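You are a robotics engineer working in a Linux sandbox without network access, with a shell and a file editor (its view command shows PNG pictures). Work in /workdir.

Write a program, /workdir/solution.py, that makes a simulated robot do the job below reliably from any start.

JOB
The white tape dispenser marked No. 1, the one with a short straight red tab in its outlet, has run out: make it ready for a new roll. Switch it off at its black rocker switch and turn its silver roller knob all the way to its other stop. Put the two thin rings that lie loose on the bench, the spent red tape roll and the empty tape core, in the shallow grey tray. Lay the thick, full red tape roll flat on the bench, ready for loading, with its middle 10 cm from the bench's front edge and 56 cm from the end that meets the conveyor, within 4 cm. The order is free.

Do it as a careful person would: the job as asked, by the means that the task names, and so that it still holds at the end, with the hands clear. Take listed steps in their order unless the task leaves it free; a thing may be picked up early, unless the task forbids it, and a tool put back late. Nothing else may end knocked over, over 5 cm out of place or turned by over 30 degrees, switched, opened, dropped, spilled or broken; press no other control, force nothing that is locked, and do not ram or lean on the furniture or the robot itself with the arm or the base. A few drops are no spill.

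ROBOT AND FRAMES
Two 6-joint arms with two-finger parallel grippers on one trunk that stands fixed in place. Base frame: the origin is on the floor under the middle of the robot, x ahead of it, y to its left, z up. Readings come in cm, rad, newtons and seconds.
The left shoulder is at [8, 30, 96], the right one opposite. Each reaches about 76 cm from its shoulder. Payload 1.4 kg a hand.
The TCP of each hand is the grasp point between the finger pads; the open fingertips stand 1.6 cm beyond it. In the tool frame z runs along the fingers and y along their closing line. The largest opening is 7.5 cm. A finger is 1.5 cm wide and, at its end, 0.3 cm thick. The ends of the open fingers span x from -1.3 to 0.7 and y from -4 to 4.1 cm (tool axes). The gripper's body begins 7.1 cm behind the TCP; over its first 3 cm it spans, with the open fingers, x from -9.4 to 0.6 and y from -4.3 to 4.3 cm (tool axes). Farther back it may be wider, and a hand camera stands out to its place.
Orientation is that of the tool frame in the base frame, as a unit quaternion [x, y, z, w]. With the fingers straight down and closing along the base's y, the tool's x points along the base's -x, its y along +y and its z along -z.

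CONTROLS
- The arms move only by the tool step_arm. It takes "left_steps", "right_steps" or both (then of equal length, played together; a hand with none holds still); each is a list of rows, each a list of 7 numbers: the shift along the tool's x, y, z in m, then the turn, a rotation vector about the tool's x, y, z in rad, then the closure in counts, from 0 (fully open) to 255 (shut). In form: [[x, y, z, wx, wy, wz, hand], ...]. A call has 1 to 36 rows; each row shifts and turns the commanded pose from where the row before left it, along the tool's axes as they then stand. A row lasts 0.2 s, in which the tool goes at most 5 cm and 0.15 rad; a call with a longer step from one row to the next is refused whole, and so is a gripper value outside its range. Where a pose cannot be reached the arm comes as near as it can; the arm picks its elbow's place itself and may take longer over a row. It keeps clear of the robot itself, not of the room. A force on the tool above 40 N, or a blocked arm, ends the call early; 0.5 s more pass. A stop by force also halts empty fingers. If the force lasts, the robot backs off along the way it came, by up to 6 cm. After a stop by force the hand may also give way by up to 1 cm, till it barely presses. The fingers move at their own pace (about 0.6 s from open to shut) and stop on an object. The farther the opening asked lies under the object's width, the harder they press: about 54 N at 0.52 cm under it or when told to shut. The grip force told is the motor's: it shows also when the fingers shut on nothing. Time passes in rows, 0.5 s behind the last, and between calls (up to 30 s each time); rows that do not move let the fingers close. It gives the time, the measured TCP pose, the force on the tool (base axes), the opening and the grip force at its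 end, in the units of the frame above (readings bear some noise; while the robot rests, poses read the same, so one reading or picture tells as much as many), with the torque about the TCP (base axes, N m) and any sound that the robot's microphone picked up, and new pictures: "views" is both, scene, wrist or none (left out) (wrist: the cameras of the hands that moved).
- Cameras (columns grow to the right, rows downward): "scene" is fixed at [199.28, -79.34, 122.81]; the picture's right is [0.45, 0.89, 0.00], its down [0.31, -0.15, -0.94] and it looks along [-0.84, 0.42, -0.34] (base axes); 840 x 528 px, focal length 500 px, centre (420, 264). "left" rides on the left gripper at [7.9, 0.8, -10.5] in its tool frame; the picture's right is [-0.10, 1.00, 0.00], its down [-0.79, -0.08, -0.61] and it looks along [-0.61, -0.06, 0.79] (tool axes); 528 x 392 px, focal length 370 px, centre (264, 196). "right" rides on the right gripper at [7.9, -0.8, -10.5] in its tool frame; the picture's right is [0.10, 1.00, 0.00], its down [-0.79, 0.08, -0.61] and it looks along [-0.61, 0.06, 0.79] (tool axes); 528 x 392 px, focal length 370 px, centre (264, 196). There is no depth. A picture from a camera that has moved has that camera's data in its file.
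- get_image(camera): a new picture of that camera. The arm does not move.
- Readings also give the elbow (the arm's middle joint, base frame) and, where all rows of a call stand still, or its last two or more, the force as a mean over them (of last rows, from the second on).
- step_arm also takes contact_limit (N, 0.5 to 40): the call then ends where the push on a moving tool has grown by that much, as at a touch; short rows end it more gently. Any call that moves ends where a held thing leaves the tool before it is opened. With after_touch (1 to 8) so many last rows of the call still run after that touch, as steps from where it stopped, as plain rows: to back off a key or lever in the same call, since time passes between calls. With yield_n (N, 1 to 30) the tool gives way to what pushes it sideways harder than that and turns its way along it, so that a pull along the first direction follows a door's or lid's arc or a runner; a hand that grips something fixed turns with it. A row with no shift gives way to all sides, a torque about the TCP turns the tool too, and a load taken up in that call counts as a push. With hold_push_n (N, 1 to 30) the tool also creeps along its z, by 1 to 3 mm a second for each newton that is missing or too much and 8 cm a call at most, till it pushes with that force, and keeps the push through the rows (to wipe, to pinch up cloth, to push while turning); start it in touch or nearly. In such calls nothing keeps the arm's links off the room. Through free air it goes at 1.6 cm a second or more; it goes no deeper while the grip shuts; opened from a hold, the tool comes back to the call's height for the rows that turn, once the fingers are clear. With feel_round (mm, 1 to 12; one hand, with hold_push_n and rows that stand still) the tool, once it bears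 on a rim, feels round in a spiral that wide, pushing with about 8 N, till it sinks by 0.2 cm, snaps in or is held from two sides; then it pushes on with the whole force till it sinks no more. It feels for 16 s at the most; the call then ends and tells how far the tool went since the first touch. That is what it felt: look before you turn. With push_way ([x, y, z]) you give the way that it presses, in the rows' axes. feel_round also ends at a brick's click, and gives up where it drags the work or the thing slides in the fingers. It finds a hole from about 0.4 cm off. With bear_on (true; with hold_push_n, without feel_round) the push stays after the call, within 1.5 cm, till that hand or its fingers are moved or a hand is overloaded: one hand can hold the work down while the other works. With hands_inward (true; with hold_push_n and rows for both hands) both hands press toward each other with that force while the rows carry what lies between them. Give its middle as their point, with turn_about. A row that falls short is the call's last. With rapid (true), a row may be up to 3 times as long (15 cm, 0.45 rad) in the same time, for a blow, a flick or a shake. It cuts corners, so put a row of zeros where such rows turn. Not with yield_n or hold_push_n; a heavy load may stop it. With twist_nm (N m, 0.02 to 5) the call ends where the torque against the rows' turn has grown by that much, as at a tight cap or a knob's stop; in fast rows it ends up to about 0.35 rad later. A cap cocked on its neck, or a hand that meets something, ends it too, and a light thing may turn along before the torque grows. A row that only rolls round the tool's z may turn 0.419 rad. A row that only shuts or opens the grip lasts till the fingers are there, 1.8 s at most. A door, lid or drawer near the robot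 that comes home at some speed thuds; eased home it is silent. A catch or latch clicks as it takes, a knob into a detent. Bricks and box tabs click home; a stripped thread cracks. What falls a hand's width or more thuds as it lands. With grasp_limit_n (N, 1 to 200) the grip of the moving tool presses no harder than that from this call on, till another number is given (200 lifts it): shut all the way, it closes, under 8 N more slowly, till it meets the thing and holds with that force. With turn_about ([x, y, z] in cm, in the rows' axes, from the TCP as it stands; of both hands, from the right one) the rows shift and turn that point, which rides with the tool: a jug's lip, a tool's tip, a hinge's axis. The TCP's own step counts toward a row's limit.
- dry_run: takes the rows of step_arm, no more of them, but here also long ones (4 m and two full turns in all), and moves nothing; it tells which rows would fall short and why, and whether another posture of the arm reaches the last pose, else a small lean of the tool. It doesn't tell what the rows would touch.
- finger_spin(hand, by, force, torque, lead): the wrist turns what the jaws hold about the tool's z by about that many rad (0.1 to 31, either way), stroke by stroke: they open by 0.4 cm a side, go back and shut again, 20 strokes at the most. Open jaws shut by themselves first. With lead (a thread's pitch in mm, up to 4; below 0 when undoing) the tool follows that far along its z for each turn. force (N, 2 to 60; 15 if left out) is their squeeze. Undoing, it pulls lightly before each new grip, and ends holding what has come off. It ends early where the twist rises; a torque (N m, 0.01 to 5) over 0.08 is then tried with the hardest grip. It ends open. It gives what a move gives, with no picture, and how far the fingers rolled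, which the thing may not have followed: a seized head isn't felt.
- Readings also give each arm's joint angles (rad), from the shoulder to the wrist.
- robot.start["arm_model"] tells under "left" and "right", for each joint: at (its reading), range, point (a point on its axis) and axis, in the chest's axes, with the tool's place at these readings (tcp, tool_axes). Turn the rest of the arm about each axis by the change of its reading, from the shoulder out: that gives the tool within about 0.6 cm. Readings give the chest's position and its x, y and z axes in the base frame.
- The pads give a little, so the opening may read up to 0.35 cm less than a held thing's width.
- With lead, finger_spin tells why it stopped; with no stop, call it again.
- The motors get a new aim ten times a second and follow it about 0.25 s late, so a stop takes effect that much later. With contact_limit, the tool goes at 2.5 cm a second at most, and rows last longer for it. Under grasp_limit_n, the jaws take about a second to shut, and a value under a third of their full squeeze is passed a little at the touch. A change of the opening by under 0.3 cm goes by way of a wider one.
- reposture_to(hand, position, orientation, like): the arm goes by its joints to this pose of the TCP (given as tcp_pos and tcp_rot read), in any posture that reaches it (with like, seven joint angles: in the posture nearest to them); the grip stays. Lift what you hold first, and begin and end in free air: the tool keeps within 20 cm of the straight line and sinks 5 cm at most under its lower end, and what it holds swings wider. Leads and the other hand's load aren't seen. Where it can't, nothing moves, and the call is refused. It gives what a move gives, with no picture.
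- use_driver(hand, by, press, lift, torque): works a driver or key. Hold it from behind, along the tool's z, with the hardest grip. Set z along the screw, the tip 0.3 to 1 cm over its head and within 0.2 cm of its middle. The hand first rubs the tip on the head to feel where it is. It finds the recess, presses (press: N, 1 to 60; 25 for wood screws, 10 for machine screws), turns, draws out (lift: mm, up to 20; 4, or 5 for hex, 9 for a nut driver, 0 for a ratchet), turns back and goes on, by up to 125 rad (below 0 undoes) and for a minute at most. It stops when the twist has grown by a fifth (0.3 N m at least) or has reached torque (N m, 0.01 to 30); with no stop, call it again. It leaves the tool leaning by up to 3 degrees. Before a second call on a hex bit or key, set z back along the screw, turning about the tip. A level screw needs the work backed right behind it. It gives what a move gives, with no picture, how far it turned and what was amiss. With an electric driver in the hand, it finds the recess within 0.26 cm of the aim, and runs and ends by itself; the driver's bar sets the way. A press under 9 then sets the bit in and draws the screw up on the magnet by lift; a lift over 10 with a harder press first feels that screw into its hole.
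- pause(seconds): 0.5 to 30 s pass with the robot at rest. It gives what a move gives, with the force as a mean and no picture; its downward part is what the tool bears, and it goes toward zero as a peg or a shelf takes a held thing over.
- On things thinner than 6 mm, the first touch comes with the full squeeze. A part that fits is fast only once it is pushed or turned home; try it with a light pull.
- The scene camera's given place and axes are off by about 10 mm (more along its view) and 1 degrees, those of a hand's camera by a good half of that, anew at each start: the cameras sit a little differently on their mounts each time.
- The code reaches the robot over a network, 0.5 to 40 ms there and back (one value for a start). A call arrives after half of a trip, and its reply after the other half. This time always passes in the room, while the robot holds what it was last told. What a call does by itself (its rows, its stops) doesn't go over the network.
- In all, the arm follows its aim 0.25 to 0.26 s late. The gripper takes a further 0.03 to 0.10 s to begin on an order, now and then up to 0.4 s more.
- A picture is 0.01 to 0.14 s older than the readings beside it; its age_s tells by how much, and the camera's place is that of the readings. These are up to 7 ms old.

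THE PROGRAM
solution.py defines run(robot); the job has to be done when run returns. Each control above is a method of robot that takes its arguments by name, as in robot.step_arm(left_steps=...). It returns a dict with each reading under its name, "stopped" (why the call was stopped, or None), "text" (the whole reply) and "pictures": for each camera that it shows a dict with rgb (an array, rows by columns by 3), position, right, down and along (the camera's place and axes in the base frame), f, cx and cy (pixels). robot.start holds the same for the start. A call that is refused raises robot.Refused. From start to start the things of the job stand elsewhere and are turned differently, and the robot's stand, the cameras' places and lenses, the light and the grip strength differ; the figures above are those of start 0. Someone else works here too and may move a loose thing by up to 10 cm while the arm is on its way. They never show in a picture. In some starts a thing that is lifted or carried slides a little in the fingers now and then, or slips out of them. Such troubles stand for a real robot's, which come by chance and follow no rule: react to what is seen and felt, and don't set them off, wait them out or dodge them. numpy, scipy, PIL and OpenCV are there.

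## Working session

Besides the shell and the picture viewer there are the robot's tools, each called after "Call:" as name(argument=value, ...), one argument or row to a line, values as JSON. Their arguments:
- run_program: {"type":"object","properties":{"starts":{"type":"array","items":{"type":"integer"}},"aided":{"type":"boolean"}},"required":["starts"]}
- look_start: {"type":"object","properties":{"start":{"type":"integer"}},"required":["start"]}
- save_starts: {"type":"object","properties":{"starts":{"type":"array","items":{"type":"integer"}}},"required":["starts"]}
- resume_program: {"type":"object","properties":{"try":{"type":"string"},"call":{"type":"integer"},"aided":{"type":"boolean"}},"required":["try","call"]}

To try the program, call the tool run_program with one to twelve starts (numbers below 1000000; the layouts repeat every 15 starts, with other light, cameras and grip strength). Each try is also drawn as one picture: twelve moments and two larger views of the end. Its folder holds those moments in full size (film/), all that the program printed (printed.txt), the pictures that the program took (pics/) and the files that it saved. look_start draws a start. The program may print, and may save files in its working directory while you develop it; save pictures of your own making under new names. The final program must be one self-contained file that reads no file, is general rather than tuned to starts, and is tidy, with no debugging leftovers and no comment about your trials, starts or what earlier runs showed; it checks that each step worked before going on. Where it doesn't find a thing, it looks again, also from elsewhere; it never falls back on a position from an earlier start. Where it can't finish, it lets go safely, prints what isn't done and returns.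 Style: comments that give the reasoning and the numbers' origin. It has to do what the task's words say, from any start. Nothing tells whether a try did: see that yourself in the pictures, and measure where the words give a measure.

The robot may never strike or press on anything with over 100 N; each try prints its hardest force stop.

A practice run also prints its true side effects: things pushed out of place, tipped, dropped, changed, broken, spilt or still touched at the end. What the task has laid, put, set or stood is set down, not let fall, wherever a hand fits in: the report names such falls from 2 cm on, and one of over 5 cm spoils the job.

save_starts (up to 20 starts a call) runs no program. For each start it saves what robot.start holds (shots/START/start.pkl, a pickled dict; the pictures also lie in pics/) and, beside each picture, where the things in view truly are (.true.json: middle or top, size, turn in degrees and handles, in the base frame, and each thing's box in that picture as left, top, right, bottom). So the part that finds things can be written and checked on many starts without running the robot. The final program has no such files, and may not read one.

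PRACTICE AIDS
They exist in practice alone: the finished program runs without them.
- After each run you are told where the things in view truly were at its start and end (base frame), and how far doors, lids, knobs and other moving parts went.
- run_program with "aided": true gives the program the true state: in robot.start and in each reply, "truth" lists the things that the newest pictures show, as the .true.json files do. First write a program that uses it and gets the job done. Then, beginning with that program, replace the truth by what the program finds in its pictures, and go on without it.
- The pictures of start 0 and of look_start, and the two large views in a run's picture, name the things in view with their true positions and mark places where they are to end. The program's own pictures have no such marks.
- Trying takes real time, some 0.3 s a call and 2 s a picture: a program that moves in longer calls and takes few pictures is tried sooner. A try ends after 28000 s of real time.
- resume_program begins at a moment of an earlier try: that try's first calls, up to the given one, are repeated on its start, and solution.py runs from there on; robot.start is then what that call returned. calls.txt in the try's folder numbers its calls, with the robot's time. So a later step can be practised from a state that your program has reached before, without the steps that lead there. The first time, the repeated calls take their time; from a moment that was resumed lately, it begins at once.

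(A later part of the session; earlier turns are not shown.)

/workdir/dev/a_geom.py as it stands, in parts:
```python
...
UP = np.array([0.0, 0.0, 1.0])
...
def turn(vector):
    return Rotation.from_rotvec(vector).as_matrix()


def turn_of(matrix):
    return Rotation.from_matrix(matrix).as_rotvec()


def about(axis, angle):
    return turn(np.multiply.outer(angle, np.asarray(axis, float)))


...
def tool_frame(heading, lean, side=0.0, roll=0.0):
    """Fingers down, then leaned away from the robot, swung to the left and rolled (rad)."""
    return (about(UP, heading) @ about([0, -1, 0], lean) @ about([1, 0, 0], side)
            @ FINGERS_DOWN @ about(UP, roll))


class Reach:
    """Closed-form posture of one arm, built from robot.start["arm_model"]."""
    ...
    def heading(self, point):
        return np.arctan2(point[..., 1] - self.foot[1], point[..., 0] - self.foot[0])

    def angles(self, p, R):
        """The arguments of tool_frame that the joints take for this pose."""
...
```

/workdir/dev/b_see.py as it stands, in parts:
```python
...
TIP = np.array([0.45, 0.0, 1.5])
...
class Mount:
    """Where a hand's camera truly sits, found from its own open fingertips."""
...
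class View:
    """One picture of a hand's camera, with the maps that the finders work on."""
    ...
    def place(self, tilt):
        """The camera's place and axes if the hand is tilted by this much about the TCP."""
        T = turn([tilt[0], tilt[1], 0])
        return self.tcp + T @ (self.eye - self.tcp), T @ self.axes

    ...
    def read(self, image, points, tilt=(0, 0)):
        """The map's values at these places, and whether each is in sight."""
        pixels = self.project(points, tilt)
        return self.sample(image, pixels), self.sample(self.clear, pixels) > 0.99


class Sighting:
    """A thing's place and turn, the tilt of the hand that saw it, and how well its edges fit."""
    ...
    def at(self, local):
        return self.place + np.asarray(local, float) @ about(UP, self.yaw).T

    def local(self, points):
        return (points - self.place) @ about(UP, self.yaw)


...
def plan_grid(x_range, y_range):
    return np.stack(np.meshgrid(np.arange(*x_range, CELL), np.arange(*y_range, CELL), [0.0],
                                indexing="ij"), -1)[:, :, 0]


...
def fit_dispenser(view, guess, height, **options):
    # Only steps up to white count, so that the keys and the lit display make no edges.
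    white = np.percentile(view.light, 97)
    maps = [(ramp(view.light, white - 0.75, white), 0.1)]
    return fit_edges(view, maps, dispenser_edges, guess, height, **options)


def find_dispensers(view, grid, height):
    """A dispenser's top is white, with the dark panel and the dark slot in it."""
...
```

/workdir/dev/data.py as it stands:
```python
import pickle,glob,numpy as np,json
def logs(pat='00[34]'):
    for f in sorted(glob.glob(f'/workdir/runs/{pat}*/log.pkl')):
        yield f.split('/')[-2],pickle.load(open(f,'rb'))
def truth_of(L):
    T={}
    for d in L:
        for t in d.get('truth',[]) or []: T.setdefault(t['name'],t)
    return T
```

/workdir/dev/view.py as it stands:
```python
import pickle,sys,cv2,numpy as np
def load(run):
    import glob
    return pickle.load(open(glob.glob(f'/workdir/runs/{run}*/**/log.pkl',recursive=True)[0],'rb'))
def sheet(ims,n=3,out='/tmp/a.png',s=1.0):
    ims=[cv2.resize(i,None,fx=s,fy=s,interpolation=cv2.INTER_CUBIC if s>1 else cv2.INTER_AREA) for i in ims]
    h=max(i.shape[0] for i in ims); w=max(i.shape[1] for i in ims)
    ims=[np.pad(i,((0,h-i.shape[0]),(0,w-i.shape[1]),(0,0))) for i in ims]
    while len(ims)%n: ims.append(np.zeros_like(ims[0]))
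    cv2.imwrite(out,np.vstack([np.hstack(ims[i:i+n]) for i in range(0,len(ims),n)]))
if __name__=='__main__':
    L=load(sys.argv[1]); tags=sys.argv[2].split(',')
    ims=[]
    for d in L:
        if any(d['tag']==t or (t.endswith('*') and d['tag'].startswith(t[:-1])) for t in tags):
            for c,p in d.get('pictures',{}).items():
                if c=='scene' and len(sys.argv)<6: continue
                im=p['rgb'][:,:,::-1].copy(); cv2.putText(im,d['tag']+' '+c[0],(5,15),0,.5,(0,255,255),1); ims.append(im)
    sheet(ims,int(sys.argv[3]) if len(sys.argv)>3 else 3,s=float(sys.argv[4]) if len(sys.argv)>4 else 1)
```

View /workdir/start0/pics/000_scene.png

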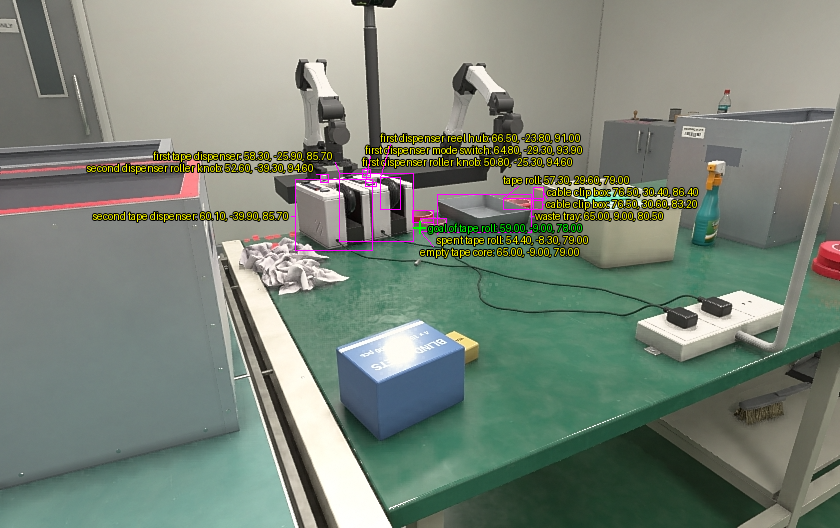

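```bash
cd /workdir/dev; python view.py 004_start3 rA,rB,rC,rS,rK,rK1,rK2,rE,rF 3 1; python - <<'E'
from data import *
for n,L in logs('004_start3'):
    T=truth_of(L)
    for k,t in T.items(): print(k,{a:b for a,b in t.items() if a not in('name','box')})
E
```

```text
first dispenser power switch {'centre': [46.2, -31.1, 93.9], 'handles': [[45.5, -31.2, 94.0]], 'moves': 'turns', 'axis': [0.13, -0.99, 0.0], 'pivot': [46.2, -31.1, 93.8], 'now': 7.0, 'shut_open': [-7.0, 7.0]}
first dispenser roller knob {'centre': [45.8, -25.3, 94.6], 'handles': [[45.8, -25.3, 94.8]], 'moves': 'turns', 'axis': [0.0, 0.0, -1.0], 'pivot': [45.8, -25.3, 93.4], 'now': 70.0, 'shut_open': [-70.0, 70.0]}
spent tape roll {'centre': [48.7, -9.7, 79.0], 'size': [8.5, 8.5, 2.0], 'yaw': 32.0, 'tilt': 0, 'foot_top_z': [78.0, 80.0]}
waste tray {'centre': [60.0, 9.0, 80.5], 'size': [20.0, 27.0, 5.0], 'yaw': -90.0, 'tilt': 0, 'foot_top_z': [78.0, 83.0]}
empty tape core {'centre': [60.0, -9.0, 79.0], 'size': [8.4, 8.4, 2.0], 'yaw': -90.0, 'tilt': 0, 'foot_top_z': [78.0, 80.0]}
tape roll {'centre': [54.2, 29.5, 79.0], 'size': [12.5, 12.5, 2.0], 'yaw': -89.0, 'tilt': 0, 'foot_top_z': [78.0, 80.0]}
bench dispenser corner {'top': [98.0, -12.0, 78.0], 'size': [100.0, 104.0], 'yaw': -90.0}
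tape tab {'centre': [41.1, -25.9, 85.9], 'corners': [[44.2, -26.5, 86.0], [43.9, -24.5, 86.0], [38.0, -25.3, 85.6], [38.3, -27.3, 85.6]], 'top_z': 86.0, 'own_corners': [[38.0, -25.3, 85.6], [38.3, -27.3, 85.6], [44.2, -26.5, 86.0], [43.9, -24.5, 86.0]], 'lies_open': 1.0}
short tape strip {'centre': [42.5, -39.9, 78.8], 'corners': [[50.7, -39.9, 74.6], [50.5, -37.9, 74.6], [37.9, -39.5, 77.7], [38.1, -41.5, 77.7]], 'top_z': 86.0, 'own_corners': [[50.5, -37.9, 74.6], [50.7, -39.9, 74.6], [46.0, -40.5, 86.0], [45.8, -38.5, 86.0]], 'lies_open': 0.56}
second dispenser roller knob {'centre': [47.6, -39.3, 94.6], 'handles': [[47.6, -39.3, 94.8]], 'moves': 'turns', 'axis': [0.0, 0.0, -1.0], 'pivot': [47.6, -39.3, 93.4], 'now': 70.0, 'shut_open': [-70.0, 70.0]}
first tape dispenser {'centre': [53.3, -25.9, 85.7], 'size': [13.7, 22.9, 15.4], 'yaw': -82.0, 'tilt': 0, 'foot_top_z': [78.0, 93.4]}
tape scrap {'centre': [45.5, -49.9, 78.0], 'corners': [[48.1, -49.5, 78.0], [43.3, -48.5, 78.1], [42.9, -50.2, 78.1], [47.7, -51.3, 78.0]], 'top_z': 78.2, 'own_corners': [[43.3, -48.5, 78.1], [42.9, -50.2, 78.1], [47.7, -51.3, 78.0], [48.1, -49.5, 78.0]], 'lies_open': 1.0}
second tape dispenser {'centre': [55.1, -39.9, 85.7], 'size': [13.7, 22.9, 15.4], 'yaw': -82.0, 'tilt': 0, 'foot_top_z': [78.0, 93.4]}
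first dispenser mode switch {'centre': [59.8, -29.3, 93.9], 'handles': [[59.1, -29.3, 94.2]], 'moves': 'turns', 'axis': [0.13, -0.99, 0.0], 'pivot': [59.8, -29.3, 93.8], 'now': -7.0, 'shut_open': [-7.0, 7.0]}
first dispenser reel hub {'centre': [61.5, -23.8, 91.0], 'moves': 'turns', 'axis': [0.13, -0.99, 0.0], 'pivot': [61.4, -23.2, 91.0], 'now': 0.0, 'shut_open': [0.0, 360.0]}
cable clip box {'centre': [71.5, 30.4, 86.4], 'size': [12.0, 10.6, 3.2], 'yaw': -89.0, 'tilt': 0, 'foot_top_z': [84.8, 88.0]}
cloudy plastic tub {'centre': [71.5, 30.5, 83.5], 'size': [13.5, 12.0, 11.0], 'yaw': -90.0, 'tilt': 0, 'foot_top_z': [78.0, 89.0]}
first dispenser feed key {'centre': [48.7, -30.7, 93.6], 'handles': [[48.7, -30.7, 93.7]], 'moves': 'slides', 'axis': [0.0, 0.0, -1.0], 'now': -0.0, 'shut_open': [0.0, 0.2]}
first dispenser tab length key {'centre': [50.6, -30.5, 93.6], 'handles': [[50.6, -30.5, 93.7]], 'moves': 'slides', 'axis': [0.0, 0.0, -1.0], 'now': -0.0, 'shut_open': [0.0, 0.2]}
first dispenser short length key {'centre': [52.5, -30.2, 93.6], 'handles': [[52.5, -30.2, 93.7]], 'moves': 'slides', 'axis': [0.0, 0.0, -1.0], 'now': -0.0, 'shut_open': [0.0, 0.2]}
second dispenser power switch {'centre': [48.0, -45.1, 93.9], 'handles': [[47.3, -45.2, 94.0]], 'moves': 'turns', 'axis': [0.13, -0.99, 0.0], 'pivot': [48.0, -45.1, 93.8], 'now': 7.0, 'shut_open': [-7.0, 7.0]}
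first dispenser long length key {'centre': [54.4, -30.0, 93.6], 'handles': [[54.4, -30.0, 93.7]], 'moves': 'slides', 'axis': [0.0, 0.0, -1.0], 'now': -0.0, 'shut_open': [0.0, 0.2]}
second dispenser feed key {'centre': [50.5, -44.7, 93.6], 'handles': [[50.5, -44.7, 93.7]], 'moves': 'slides', 'axis': [0.0, 0.0, -1.0], 'now': -0.0, 'shut_open': [0.0, 0.2]}
second dispenser tab length key {'centre': [52.4, -44.5, 93.6], 'handles': [[52.4, -44.5, 93.7]], 'moves': 'slides', 'axis': [0.0, 0.0, -1.0], 'now': -0.0, 'shut_open': [0.0, 0.2]}
```

View /tmp/a.png

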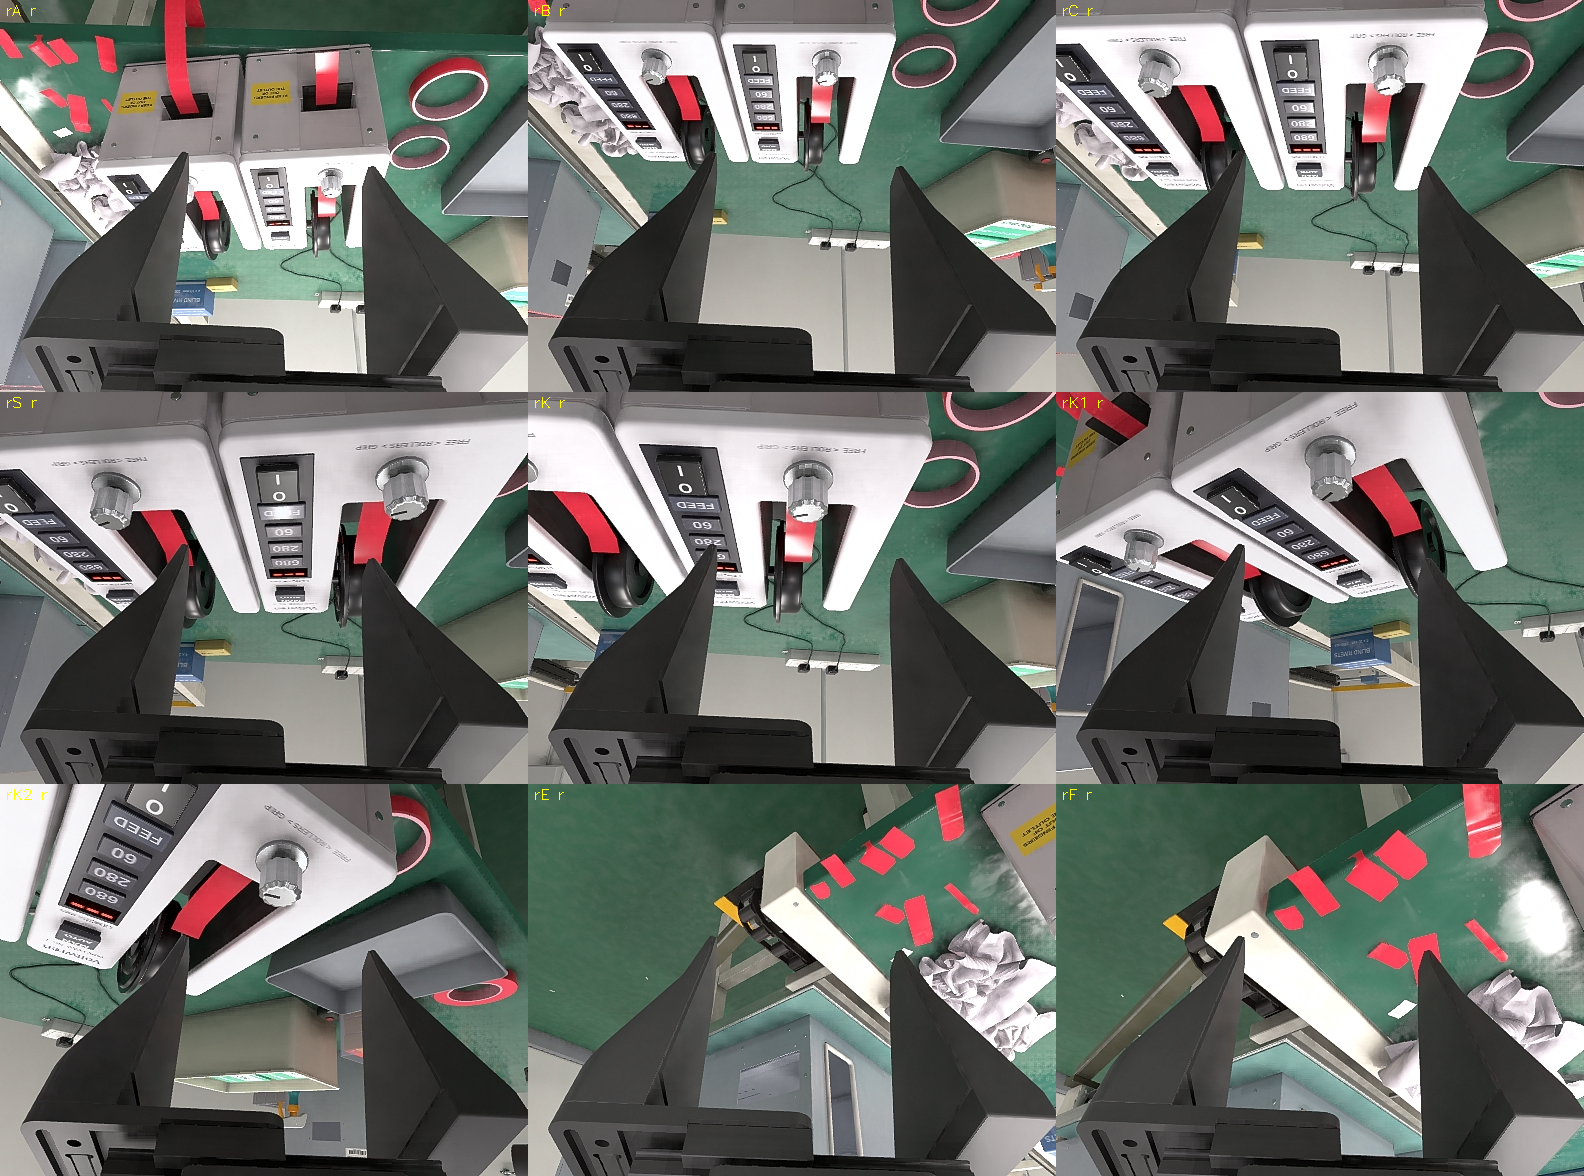

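```bash
cd /workdir/dev; cat > c_arm.py <<'E'


# ----------------------------------------------------------------------------------------------
# Moving.
# ----------------------------------------------------------------------------------------------

class Trouble(Exception):
    """A step did not work out."""


OPEN = 7.5  # cm, the largest opening


class Arm:
    """One arm with its gripper and camera. Attitudes are true ones: read, plus the tilt seen."""

    def __init__(self, robot, side):
        self.robot, self.side = robot, side
        self.reach = Reach(robot.start, side)
        self.closure = 0
        self.tilt = np.zeros(2)
        self.mount = None
        self.take(robot.start)

    def take(self, reply):
        self.p = np.array(reply[self.side + "_tcp_pos"], float)
        self.read = Rotation.from_quat(reply[self.side + "_tcp_rot"]).as_matrix()
        self.width = reply[self.side + "_width"]
        self.force = np.array(reply[self.side + "_force"], float)
        return reply

    @property
    def R(self):
        return turn([*self.tilt, 0]) @ self.read

    def as_read(self, R):
        return turn([*-self.tilt, 0]) @ R

    def room(self, p, R):
        return self.reach.room(p, self.as_read(R))

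    def facing(self, p, lean, swing=0.0):
        """The attitude that leans this much away from the shoulder, with level jaws."""
        return tool_frame(self.reach.heading(np.asarray(p, float)) + swing, lean)

    def poses(self, waypoints, step, spin):
        """Straight lines through the waypoints; the wrist's joints turn evenly on the way."""
        places, frames = [self.p], [self.read]
        for p, R in waypoints:
            a, b = self.reach.angles(places[-1], frames[-1]), self.reach.angles(p, self.as_read(R))
            count = max(np.linalg.norm(p - places[-1]) / step, np.abs(b - a).sum() / spin, 1)
            share = np.linspace(0, 1, int(np.ceil(count)) + 1)[1:, None]
            frames += list(tool_frame(*(a + share * (b - a)).T))
            places += list(places[-1] + share * (p - places[-1]))
        return np.array(places), np.array(frames)

    def play(self, rows, **options):
        """Run rows of any number; tell whether they ran to their end."""
        for first in range(0, len(rows), 36):
            steps = [[*map(float, row), self.closure] for row in rows[first:first + 36]]
            reply = self.take(self.robot.step_arm(**{self.side + "_steps": steps}, **options))
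            if reply["stopped"]:
                print("   stop:", reply["stopped"], self.p, self.force)  #DBG
                return False
        return True

    def follow(self, waypoints, step=3.0, spin=0.14, **options):
        """The rows are steps from the measured pose, so the joints' sag does not add up."""
        places, frames = self.poses(waypoints, step, spin)
        rows = [[*(p1 - p0) @ R0 / 100, *turn_of(R0.T @ R1)]
                for p0, p1, R0, R1 in zip(places, places[1:], frames, frames[1:])]
        if self.reach.room(places, frames).min() < 0: print("   room", self.reach.room(places, frames).min())  #DBG
        return self.play(rows, **options)

    def go(self, p, R=None, **options):
        return self.follow([(np.asarray(p, float), self.R if R is None else R)], **options)

    def jaws(self, opening, **options):
        self.closure = int(round(255 * np.clip(1 - opening / OPEN, 0, 1)))
        self.play([np.zeros(6)], **options)

    def picture(self):
        return self.take(self.robot.get_image(camera=self.side))["pictures"][self.side]

    def look(self):
        picture = self.picture()
        return View(picture, self.mount, self.p, self.width)
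E
cat > spy.py <<'E'


import pickle, time
LOG=[]; TRUTH={}; TAG=['']
np.set_printoptions(precision=2,suppress=True,linewidth=170)
class Spy:
    def __init__(self,robot):
        self._r=robot; self.Refused=robot.Refused; self.start=robot.start; self._keep('start',{},robot.start)
    def _keep(self,name,kw,r):
        d={k:v for k,v in r.items() if k!='arm_model'}; d['call']=name; d['kw']=kw; d['tag']=f'{len(LOG)}{TAG[0]}'
        for t in r.get('truth',[]) or []: TRUTH[t['name']]=t
        LOG.append(d)
    def __getattr__(self,name):
        def f(**kw):
            r=getattr(self._r,name)(**kw); self._keep(name,kw,r); return r
        return f
def dump(): pickle.dump(LOG,open('log.pkl','wb'))
_run=run
def run(robot):
    try: _run(Spy(robot))
    finally: dump(); print('calls',len(LOG),'time',LOG[-1].get('time_s'))
E
cat > e3.py <<'E'

rad=np.radians
def state():
    return [TRUTH.get('first dispenser '+n,{}).get('now') for n in ('power switch','roller knob','feed key')]
def run(robot):
    A=Arm(robot,'right')
    pics=[robot.start['pictures']['right']]
    A.go([min(A.p[0],30),A.p[1],102],A.facing(A.p,rad(18)))
    p=np.array([29,-31,105.]); A.go(p,A.facing(p,rad(20))); pics.append(A.picture())
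    p=np.array([36,-28,109.]); A.go(p,A.facing(p,rad(28))); pics.append(A.picture())
    A.mount=Mount('right',pics)
    v=View(pics[-1],A.mount,A.p,A.width)
    H=(93.4,0.5)
    ds=find_dispensers(v,plan_grid((30,85),(-65,5)),H)
    D=max(ds,key=lambda d:d.place[1]); A.tilt=D.tilt.copy()
    print('D',D.state,D.fit,'truth',TRUTH['first dispenser power switch']['centre'])
    def refit(tag):
        nonlocal D
        TAG[0]=tag
        v=A.look(); g=Sighting([*D.state[:4],*A.tilt]); n=fit_dispenser(v,g,H)
        if n.fit>.6: D=n; A.tilt=D.tilt.copy()
        print(tag,'D',n.state*[1,1,1,57.3,57.3,57.3],round(n.fit,2),round(n.seen,2),'tip',D.local(A.p+A.R@TIP),'w',A.width,'f',A.force,state())
    def tip(local,R,**k):
        p=D.at(local)-R@TIP; ok=A.go(p,R,**k); print('     err',A.p-p,np.degrees(turn_of(A.R@R.T)),A.force); return ok
    R=A.facing(D.place,rad(24))
    tip([-1,0,8],R); refit('s8')
    tip([0.6,0,4.5],R); refit('s4')
    A.jaws(0); refit('s4c')
    tip([0.6,0,2.8],R,step=1); refit('s3')
    tip([0.6,0,1.8],R,step=1); refit('s2')
    tip([0.6,0,0.0],R,step=.3,contact_limit=6); print(LOG[-1]['text']); refit('s0')
    tip([0.6,0,4.5],R); refit('sup')
    A.jaws(4.5)
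    K=np.array([0.41,5.8,0])
    for i in range(3):
        R=A.facing(D.at(K),rad(26),rad(-32))
        tip(K+[0,0,5],R); refit('k5')
        tip(K+[0,0,3],R,step=1); refit('k3')
        tip(K+[0,0,0.8],R,step=.6,contact_limit=8); refit('k1')
        A.jaws(0,grasp_limit_n=15); refit('kg')
        c=A.p+A.R@TIP; R0=A.R
        way=[(c-Q@TIP,Q) for Q in about(UP,rad(np.arange(8,65,8)))@R0]
        A.follow(way); print('     err',A.p-way[-1][0],np.degrees(turn_of(A.R@way[-1][1].T)),A.force,LOG[-1]['right_torque']); refit('kt')
        A.jaws(4.5); A.go(A.p+[0,0,4.5]); refit('ku')
    R=A.facing(D.place,rad(24)); A.jaws(7.5); tip([0,4,5],R); refit('end')
E
cat > mk.sh <<'E'
#!/bin/bash
cd /workdir/dev; cat a_geom.py b_see.py c_arm.py "$@" spy.py > ../solution.py
E
chmod +x mk.sh; ./mk.sh e3.py
```

```text
(no output)
```

Call:
run_program(
  starts=[0],
  aided=true,
)

```text
start 0: the program crashed; ended at 3 s after 3 calls; force stops 0; side effects: none; picture: runs/005_start0/film.png
truly, at the start (base frame, cm): first dispenser roller knob middle [50.8, -25.3, 94.6], turned to 70.0 degrees (shut -70.0, open 70.0); spent tape roll middle [54.4, -8.3, 79.0], turned -82.0 degrees; waste tray middle [65.0, 9.0, 80.5], turned -90.0 degrees; empty tape core middle [65.0, -9.0, 79.0], turned -90.0 degrees; tape roll middle [57.3, 29.6, 79.0], turned 97.0 degrees; bench dispenser corner top [103.0, -12.0, 78.0], turned -90.0 degrees; tape tab middle [46.1, -25.9, 85.9], its own corners [[43.0, -25.3, 85.6], [43.3, -27.3, 85.6], [49.2, -26.5, 86.0], [48.9, -24.5, 86.0]], 100% lying open; short tape strip middle [47.5, -39.9, 78.8], its own corners [[55.5, -37.9, 74.6], [55.7, -39.9, 74.6], [51.0, -40.5, 86.0], [50.8, -38.5, 86.0]], 56% lying open; second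 dispenser roller knob middle [52.6, -39.3, 94.6], turned to 70.0 degrees (shut -70.0, open 70.0); first tape dispenser middle [58.3, -25.9, 85.7], turned -82.0 degrees; tape scrap middle [50.5, -49.9, 78.0], its own corners [[48.3, -48.5, 78.1], [47.9, -50.2, 78.1], [52.7, -51.3, 78.0], [53.1, -49.5, 78.0]], 100% lying open; second tape dispenser middle [60.1, -39.9, 85.7], turned -82.0 degrees; first dispenser mode switch middle [64.8, -29.3, 93.9], turned to -7.0 degrees (shut -7.0, open 7.0); first dispenser reel hub middle [66.5, -23.8, 91.0], turned to 0.0 degrees (shut 0.0, open 360.0); cable clip box middle [76.5, 30.4, 86.4], turned -89.0 degrees; cable clip box middle [76.5, 30.6, 83.2], turned -91.0 degrees
truly, at the end (base frame, cm): first dispenser power switch middle [51.2, -31.1, 93.9], turned to 7.0 degrees (shut -7.0, open 7.0); first dispenser roller knob middle [50.8, -25.3, 94.6], turned to 70.0 degrees (shut -70.0, open 70.0); spent tape roll middle [54.4, -8.3, 79.0], turned -82.0 degrees; waste tray middle [65.0, 9.0, 80.5], turned -90.0 degrees; empty tape core middle [65.0, -9.0, 79.0], turned -90.0 degrees; tape roll middle [57.3, 29.6, 79.0], turned 97.0 degrees; bench dispenser corner top [103.0, -12.0, 78.0], turned -90.0 degrees; tape tab middle [46.1, -25.9, 85.9], its own corners [[43.0, -25.3, 85.6], [43.3, -27.3, 85.6], [49.2, -26.5, 86.0], [48.9, -24.5, 86.0]], 100% lying open; second dispenser roller knob middle [52.6, -39.3, 94.6], turned to 70.0 degrees (shut -70.0, open 70.0); first dispenser feed key middle [53.7, -30.7, 93.6], slid to -0.0 (shut 0.0, open 0.2); first dispenser tab length key middle [55.6, -30.5, 93.6], slid to -0.0 (shut 0.0, open 0.2); first dispenser short length key middle [57.5, -30.2, 93.6], slid to -0.0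 (shut 0.0, open 0.2); first dispenser long length key middle [59.4, -30.0, 93.6], slid to -0.0 (shut 0.0, open 0.2); short tape strip middle [47.5, -39.9, 78.8], its own corners [[55.5, -37.9, 74.6], [55.7, -39.9, 74.6], [51.0, -40.5, 86.0], [50.8, -38.5, 86.0]], 56% lying open; second dispenser short length key middle [59.3, -44.2, 93.6], slid to -0.0 (shut 0.0, open 0.2); first tape dispenser middle [58.3, -25.9, 85.7], turned -82.0 degrees
truly, parts that move: first dispenser roller knob turns from -70 (shut) to 70 (open) degrees: 70 at the start, 70 to 70 on the way, 70 at the end; second dispenser roller knob turns from -70 (shut) to 70 (open) degrees: 70 at the start, 70 to 70 on the way, 70 at the end; first dispenser mode switch turns from -7 (shut) to 7 (open) degrees: -7 at the start, -7 to -7 on the way, -7 at the end; first dispenser reel hub turns from 0 (shut) to 360 (open) degrees: 0 at the start, 0 to 0 on the way, 0 at the end; first dispenser power switch turns from -7 (shut) to 7 (open) degrees: 7 at the start, 7 to 7 on the way, 7 at the end; first dispenser feed key slides from 0 (shut) to 2 (open) mm: -0 at the start, -0 to -0 on the way, -0 at the end; first dispenser tab length key slides from 0 (shut) to 2 (open) mm: -0 at the start, -0 to -0 on the way, -0 at the end; first dispenser short length key slides from 0 (shut) to 2 (open) mm: -0 at the start, -0 to -0 on the way, -0 at the end
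calls 4 time None
Traceback (most recent call last):
  File "solution.py", line 638, in run
    try: _run(Spy(robot))
         ~~~~^^^^^^^^^^^^
  File "solution.py", line 582, in run
    p=np.array([29,-31,105.]); A.go(p,A.facing(p,rad(20))); pics.append(A.picture())
                                                                        ~~~~~~~~~^^
  File "solution.py", line 569, in picture
    return self.take(self.robot.get_image(camera=self.side))["pictures"][self.side]
           ~~~~~~~~~^^^^^^^^^^^^^^^^^^^^^^^^^^^^^^^^^^^^^^^^
  File "solution.py", line 512, in take
    self.p = np.array(reply[self.side + "_tcp_pos"], float)
                      ~~~~~^^^^^^^^^^^^^^^^^^^^^^^^
KeyError: 'right_tcp_pos'
```

```bash
cd /workdir/dev; python - <<'E'
s=open('c_arm.py').read()
s=s.replace('''        return self.take(self.robot.get_image(camera=self.side))["pictures"][self.side]
''','''        """A row of standing still lets the arm come to rest before the picture is taken."""
        steps = {self.side + "_steps": [[0.0] * 6 + [self.closure]]}
        return self.take(self.robot.step_arm(**steps, views="wrist"))["pictures"][self.side]
''')
open('c_arm.py','w').write(s)
E
./mk.sh e3.py
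```

```text
(no output)
```

Call:
run_program(
  starts=[0],
  aided=true,
)

```text
start 0: the program ran to its end; ended at 79 s after 62 calls; force stops 0; side effects: none; picture: runs/006_start0/film.png
truly, at the start (base frame, cm): first dispenser roller knob middle [50.8, -25.3, 94.6], turned to 70.0 degrees (shut -70.0, open 70.0); spent tape roll middle [54.4, -8.3, 79.0], turned -82.0 degrees; waste tray middle [65.0, 9.0, 80.5], turned -90.0 degrees; empty tape core middle [65.0, -9.0, 79.0], turned -90.0 degrees; tape roll middle [57.3, 29.6, 79.0], turned 97.0 degrees; bench dispenser corner top [103.0, -12.0, 78.0], turned -90.0 degrees; tape tab middle [46.1, -25.9, 85.9], its own corners [[43.0, -25.3, 85.6], [43.3, -27.3, 85.6], [49.2, -26.5, 86.0], [48.9, -24.5, 86.0]], 100% lying open; short tape strip middle [47.5, -39.9, 78.8], its own corners [[55.5, -37.9, 74.6], [55.7, -39.9, 74.6], [51.0, -40.5, 86.0], [50.8, -38.5, 86.0]], 56% lying open; second dispenser roller knob middle [52.6, -39.3, 94.6], turned to 70.0 degrees (shut -70.0, open 70.0); first tape dispenser middle [58.3, -25.9, 85.7], turned -82.0 degrees; tape scrap middle [50.5, -49.9, 78.0], its own corners [[48.3, -48.5, 78.1], [47.9, -50.2, 78.1], [52.7, -51.3, 78.0], [53.1, -49.5, 78.0]], 100% lying open; second tape dispenser middle [60.1, -39.9, 85.7], turned -82.0 degrees; first dispenser mode switch middle [64.8, -29.3, 93.9], turned to -7.0 degrees (shut -7.0, open 7.0); first dispenser reel hub middle [66.5, -23.8, 91.0], turned to 0.0 degrees (shut 0.0, open 360.0); cable clip box middle [76.5, 30.4, 86.4], turned -89.0 degrees; cable clip box middle [76.5, 30.6, 83.2], turned -91.0 degrees
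truly, at the end (base frame, cm): first dispenser power switch middle [51.2, -31.1, 93.9], turned to 7.0 degrees (shut -7.0, open 7.0); first dispenser roller knob middle [50.8, -25.3, 94.6], turned to -70.0 degrees (shut -70.0, open 70.0); spent tape roll middle [54.4, -8.3, 79.0], turned -82.0 degrees; waste tray middle [65.0, 9.0, 80.5], turned -90.0 degrees; empty tape core middle [65.0, -9.0, 79.0], turned -90.0 degrees; tape roll middle [57.3, 29.6, 79.0], turned 97.0 degrees; bench dispenser corner top [103.0, -12.0, 78.0], turned -90.0 degrees; first dispenser feed key middle [53.7, -30.7, 93.6], slid to -0.0 (shut 0.0, open 0.2); first dispenser tab length key middle [55.6, -30.5, 93.6], slid to -0.0 (shut 0.0, open 0.2); first dispenser short length key middle [57.5, -30.2, 93.6], slid to -0.0 (shut 0.0, open 0.2); first dispenser long length key middle [59.4, -30.0, 93.6], slid to -0.0 (shut 0.0, open 0.2); second dispenser roller knob middle [52.6, -39.3, 94.6], turned to 70.0 degrees (shut -70.0, open 70.0); first dispenser mode switch middle [64.8, -29.2, 93.9], turned to -7.0 degrees (shut -7.0, open 7.0); first tape dispenser middle [58.3, -25.9, 85.7], turned -82.0 degrees; first dispenser reel hub middle [66.5, -23.8, 91.0], turned to 0.0 degrees (shut 0.0, open 360.0); second dispenser long length key middle [61.2, -44.0, 93.6], slid to -0.0 (shut 0.0, open 0.2)
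truly, parts that move: first dispenser roller knob turns from -70 (shut) to 70 (open) degrees: 70 at the start, -70 to 70 on the way, -70 at the end; second dispenser roller knob turns from -70 (shut) to 70 (open) degrees: 70 at the start, 70 to 70 on the way, 70 at the end; first dispenser mode switch turns from -7 (shut) to 7 (open) degrees: -7 at the start, -7 to -7 on the way, -7 at the end; first dispenser reel hub turns from 0 (shut) to 360 (open) degrees: 0 at the start, 0 to 0 on the way, 0 at the end; first dispenser power switch turns from -7 (shut) to 7 (open) degrees: 7 at the start, 6.3 to 7 on the way, 7 at the end; first dispenser feed key slides from 0 (shut) to 2 (open) mm: -0 at the start, -0 to -0 on the way, -0 at the end; first dispenser tab length key slides from 0 (shut) to 2 (open) mm: -0 at the start, -0 to -0 on the way, -0 at the end; first dispenser short length key slides from 0 (shut) to 2 (open) mm: -0 at the start, -0 to -0 on the way, -0 at the end
0.12, 0.07, -0.09]
kt D [ 51.38 -31.13  93.53   8.08   0.48  -1.02] 0.93 0.81 tip [0.29 5.84 0.83] w 1.8 f [-2.7  0.3  0.2] [7.0, 6.4, -0.0]
ku D [ 51.4  -31.23  93.49   7.94  -0.05  -1.11] 0.95 0.74 tip [0.03 5.98 6.15] w 4.51 f [-4.9  0.7 -2.1] [7.0, 6.3, -0.0]
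     err [ 0.21 -0.09 -0.57] [0.17 0.93 0.52] [-4.  -1.7 -2.2]
k5 D [ 51.15 -30.99  93.67   8.12   1.17  -1.47] 0.97 0.86 tip [0.83 5.45 4.27] w 4.51 f [ 0.8 -0.6 -0.3] [7.0, 6.3, -0.0]
     err [-0.03  0.08 -0.1 ] [-0.08  0.51  0.05] [8.6 1.4 3.4]
k3 D [ 51.15 -31.04  93.68   8.22   1.19  -1.35] 0.9 0.82 tip [0.39 5.93 2.87] w 4.51 f [5.3 1.1 2.4] [7.0, 6.3, -0.0]
     err [-0.02  0.09  0.05] [ 0.13  0.11 -0.23] [-1.2  0.  -0.7]
k1 D [ 51.12 -31.09  93.67   8.1    1.21  -1.32] 0.81 0.73 tip [0.42 5.98 0.89] w 4.51 f [3.6 0.6 1.1] [7.0, 6.3, -0.0]
kg D [ 51.13 -31.07  93.64   8.11   1.11  -1.69] 0.83 0.47 tip [0.31 5.92 0.83] w 1.77 f [ 0.9 -0.9  0.4] [7.0, 6.5, -0.0]
     err [ 0.01 -0.27  0.02] [-0.45 -0.25 -0.89] [-5.1  0.8  0.8] [0.05, -0.02, -0.11]
kt D [ 51.42 -31.17  93.54   8.     0.36  -0.98] 0.97 0.8 tip [-0.01  5.75  0.95] w 1.7 f [-2.9  0.2 -1.1] [7.0, -50.7, -0.0]
ku D [ 51.41 -31.18  93.52   7.98  -0.04  -1.07] 0.96 0.75 tip [0.03 5.86 6.09] w 4.49 f [-5.  -0.5 -3.3] [7.0, -50.9, -0.0]
     err [ 0.13  0.06 -0.61] [0.38 1.29 0.49] [10.3  1.6  3.7]
k5 D [ 51.13 -31.02  93.69   8.13   1.15  -1.45] 0.96 0.84 tip [0.78 5.71 4.17] w 4.49 f [6.8 0.9 2.2] [7.0, -50.9, -0.0]
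     err [0.08 0.03 0.04] [0.15 0.25 0.19] [ 6.4 -0.1  2.4]
k3 D [ 51.17 -31.03  93.68   8.19   1.18  -1.34] 0.89 0.83 tip [0.46 5.83 3.04] w 4.49 f [5.4 0.  1.8] [7.0, -50.9, -0.0]
     err [ 0.03 -0.02 -0.06] [-0.2  -0.18 -0.24] [6.1 1.5 1.6]
k1 D [ 51.1  -31.06  93.65   8.19   1.21  -1.24] 0.8 0.73 tip [0.5  5.81 0.76] w 4.49 f [5.3 0.6 0.6] [7.0, -50.9, -0.0]
kg D [ 51.14 -31.1   93.64   8.11   1.11  -1.67] 0.83 0.47 tip [0.45 5.8  0.74] w 1.83 f [1.  0.6 0.3] [7.0, -50.9, -0.0]
     err [-0.3  -0.2  -0.03] [-0.52 -0.05 -1.48] [-5.4  0.9  0.3] [-0.03, -0.06, -0.14]
kt D [ 51.43 -31.09  93.55   8.17   0.39  -0.97] 0.97 0.79 tip [-0.18  5.65  0.8 ] w 1.84 f [-5.3  0.1 -0.5] [7.0, -70.0, -0.0]
ku D [ 51.45 -31.09  93.51   8.1   -0.05  -1.07] 0.96 0.76 tip [-0.2   5.83  5.99] w 4.53 f [-4.7 -0.6 -2.6] [7.0, -70.0, -0.0]
     err [0.27 0.05 0.08] [0.41 0.19 0.87] [ 3.2 -0.3  3.1]
end D [ 51.26 -31.19  93.57   8.01   0.6   -1.24] 0.96 0.97 tip [0.48 4.13 5.  ] w 7.5 f [ 2.5 -0.4  2.2] [7.0, -70.0, -0.0]
calls 63 time 79.2
```

```bash
cd /workdir/dev; head -60 ../runs/006_start0/printed.txt | cut -c1-260; python - <<'E'
import re
s=open('view.py').read()
s=s.replace("d['tag']==t or (t.endswith('*') and d['tag'].startswith(t[:-1]))","re.fullmatch(t,d['tag']) or re.fullmatch(r'\\d+'+t,d['tag'])").replace("import pickle","import re,pickle")
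open('view.py','w').write(s)
E
python view.py 006 s4,s4c,s3,s2,s0,sup,k1,kg,kt 4 0.9
```

```text
D [ 51.4  -30.99  93.56   0.14   0.    -0.03] 0.972972972972973 truth [51.2, -31.1, 93.9]
     err [0.22 0.04 0.45] [-0.01 -0.82  0.36] [-8.3  1.1 -5.2]
s8 D [ 51.29 -31.31  93.47   7.86  -0.01  -1.16] 0.98 0.87 tip [-0.55  0.29  8.57] w 7.5 f [-5.8  0.2 -3.2] [7.0, 70.0, -0.0]
     err [ 0.16 -0.02  0.46] [-0.2  -0.    0.02] [0.5 0.5 2.5]
s4 D [ 51.3  -31.27  93.52   7.85   0.37  -1.22] 0.98 0.96 tip [ 0.74 -0.07  4.89] w 7.5 f [0.  0.  0.9] [7.0, 70.0, -0.0]
s4c D [ 51.26 -31.25  93.51   7.89   0.29  -1.04] 0.97 0.8 tip [ 0.77 -0.15  4.75] w 0.0 f [0.8 0.2 1.8] [7.0, 70.0, -0.0]
     err [-0.02  0.1  -0.93] [0.05 1.28 0.25] [10.3 -0.2  3.8]
s3 D [ 51.25 -31.11  93.62   8.09   0.52  -1.07] 0.94 0.61 tip [ 0.54 -0.05  1.73] w 0.0 f [5.4 0.  1.4] [7.0, 70.0, -0.0]
     err [ 0.08 -0.1   0.11] [ 0.12 -0.03 -0.14] [ 6.3 -0.5  1.8]
s2 D [ 51.24 -31.05  93.55   8.11   0.57  -1.09] 0.96 0.64 tip [ 0.67 -0.16  1.97] w 0.0 f [ 6.  -1.3  2.1] [7.0, 70.0, -0.0]
     err [-0.    0.08  0.53] [ 0.12 -0.4   0.08] [ 7.4 -1.3  6.2]
time_s: 17.3
left_tcp_pos: [39.61, 30.31, 88.52]
left_tcp_rot: [-0.001, 1.0, 0.003, -0.001]
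left_force: [0.1, -0.5, 0.0]
left_torque: [0.01, 0.01, 0.0]
left_width: 7.51
left_gripper_force: 0.0
left_joint angles: [-0.005, 0.464, 0.0, 1.63, 1.049, 1.578, -0.005]
left_elbow: [19.89, 30.3, 119.56]
right_tcp_pos: [51.63, -30.88, 95.63]
right_tcp_rot: [0.009, 0.979, -0.006, 0.202]
right_force: [7.4, -1.3, 6.2]
right_torque: [0.05, 0.04, 0.06]
right_width: 0.0
right_gripper_force: 40.8
right_joint angles: [-0.016, 0.511, 0.0, 1.283, 0.941, 1.58, 0.002]
right_elbow: [21.03, -30.03, 118.99]
right joints allow a turn about the tool's z of: [2.094, -2.094]
chest position: [-0.02, -0.01, 96.01]
chest axes: [[1.0, 0.0, 0.0001], [0.0, 1.0, 0.0], [-0.0001, 0.0, 1.0]]
s0 D [ 51.23 -31.06  93.58   8.01   0.64  -1.12] 0.92 0.54 tip [0.62 0.09 0.49] w 0.0 f [ 5.2 -0.8  4. ] [6.3, 70.0, -0.0]
     err [-0.08  0.03  0.19] [-0.22 -1.01 -0.24] [-5.  -0.2 -3.2]
sup D [ 51.26 -31.08  93.48   8.07   0.32  -1.11] 0.97 0.8 tip [0.51 0.06 4.81] w 0.0 f [-3.9  0.1 -2.1] [7.0, 70.0, -0.0]
     err [ 0.1  -0.02 -0.15] [0.41 0.62 0.55] [-4.4 -1.1 -1.4]
k5 D [ 51.16 -31.02  93.65   8.09   1.21  -1.52] 0.97 0.85 tip [0.59 5.68 4.68] w 4.44 f [-4.1 -2.  -2.3] [7.0, 70.0, -0.0]
     err [-0.03  0.06 -0.5 ] [-0.28  1.14  0.01] [ 0.6 -0.6  0.3]
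k3 D [ 51.12 -31.03  93.68   8.25   1.18  -1.4 ] 0.9 0.81 tip [0.4  5.87 2.48] w 4.44 f [3.8 1.1 1.8] [7.0, 70.0, -0.0]
     err [ 0.12  0.03 -0.11] [-0.17 -0.22 -0.02] [8.3 1.5 3.7]
k1 D [ 51.13 -31.04  93.67   8.19   1.2   -1.24] 0.77 0.71 tip [0.5  5.82 0.68] w 4.44 f [5.8 1.  1.4] [7.0, 70.0, -0.0]
kg D [ 51.12 -31.09  93.65   8.22   1.08  -1.45] 0.8 0.47 tip [0.49 5.8  0.73] w 1.8 f [ 3.8 -0.2 -0.7] [7.0, 70.0, -0.0]
     err [ 0.07 -0.06 -0.04] [ 0.03 -0.87 -0.87] [-5.2 -0.2 -0.6] [0.12, 0.07, -0.09]
kt D [ 51.38 -31.13  93.53   8.08   0.48  -1.02] 0.93 0.81 tip [0.29 5.84 0.83] w 1.8 f [-2.7  0.3  0.2] [7.0, 6.4, -0.0]
ku D [ 51.4  -31.23  93.49   7.94  -0.05  -1.11] 0.95 0.74 tip [0.03 5.98 6.15] w 4.51 f [-4.9  0.7 -2.1] [7.0, 6.3, -0.0]
     err [ 0.21 -0.09 -0.57] [0.17 0.93 0.52] [-4.  -1.7 -2.2]
k5 D [ 51.15 -30.99  93.67   8.12   1.17  -1.47] 0.97 0.86 tip [0.83 5.45 4.27] w 4.51 f [ 0.8 -0.6 -0.3] [7.0, 6.3, -0.0]
     err [-0.03  0.08 -0.1 ] [-0.08  0.51  0.05] [8.6 1.4 3.4]
k3 D [ 51.15 -31.04  93.68   8.22   1.19  -1.35] 0.9 0.82 tip [0.39 5.93 2.87] w 4.51 f [5.3 1.1 2.4] [7.0, 6.3, -0.0]
     err [-0.02  0.09  0.05] [ 0.13  0.11 -0.23] [-1.2  0.  -0.7]
k1 D [ 51.12 -31.09  93.67   8.1    1.21  -1.32] 0.81 0.73 tip [0.42 5.98 0.89] w 4.51 f [3.6 0.6 1.1] [7.0, 6.3, -0.0]
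kg D [ 51.13 -31.07  93.64   8.11   1.11  -1.69] 0.83 0.47 tip [0.31 5.92 0.83] w 1.77 f [ 0.9 -0.9  0.4] [7.0, 6.5, -0.0]
     err [ 0.01 -0.27  0.02] [-0.45 -0.25 -0.89] [-5.1  0.8  0.8] [0.05, -0.02, -0.11]
kt D [ 51.42 -31.17  93.54   8.     0.36  -0.98] 0.97 0.8 tip [-0.01  5.75  0.95] w 1.7 f [-2.9  0.2 -1.1] [7.0, -50.7, -0.0]
ku D [ 51.41 -31.18  93.52   7.98  -0.04  -1.07] 0.96 0.75 tip [0.03 5.86 6.09] w 4.49 f [-5.  -0.5 -3.3] [7.0, -50.9, -0.0]
     err [ 0.13  0.06 -0.61] [0.38 1.29 0.49] [10.3  1.6  3.7]
k5 D [ 51.13 -31.02  93.69   8.13   1.15  -1.45] 0.96 0.84 tip [0.78 5.71 4.17] w 4.49 f [6.8 0.9 2.2] [7.0, -50.9, -0.0]
     err [0.08 0.03 0.04] [0.15 0.25 0.19] [ 6.4 -0.1  2.4]
k3 D [ 51.17 -31.03  93.68   8.19   1.18  -1.34] 0.89 0.83 tip [0.46 5.83 3.04] w 4.49 f [5.4 0.  1.8] [7.0, -50.9, -0.0]
     err [ 0.03 -0.02 -0.06] [-0.2  -0.18 -0.24] [6.1 1.5 1.6]
k1 D [ 51.1  -31.06  93.65   8.19   1.21  -1.24] 0.8 0.73 tip [0.5  5.81 0.76] w 4.49 f [5.3 0.6 0.6] [7.0, -50.9, -0.0]
```

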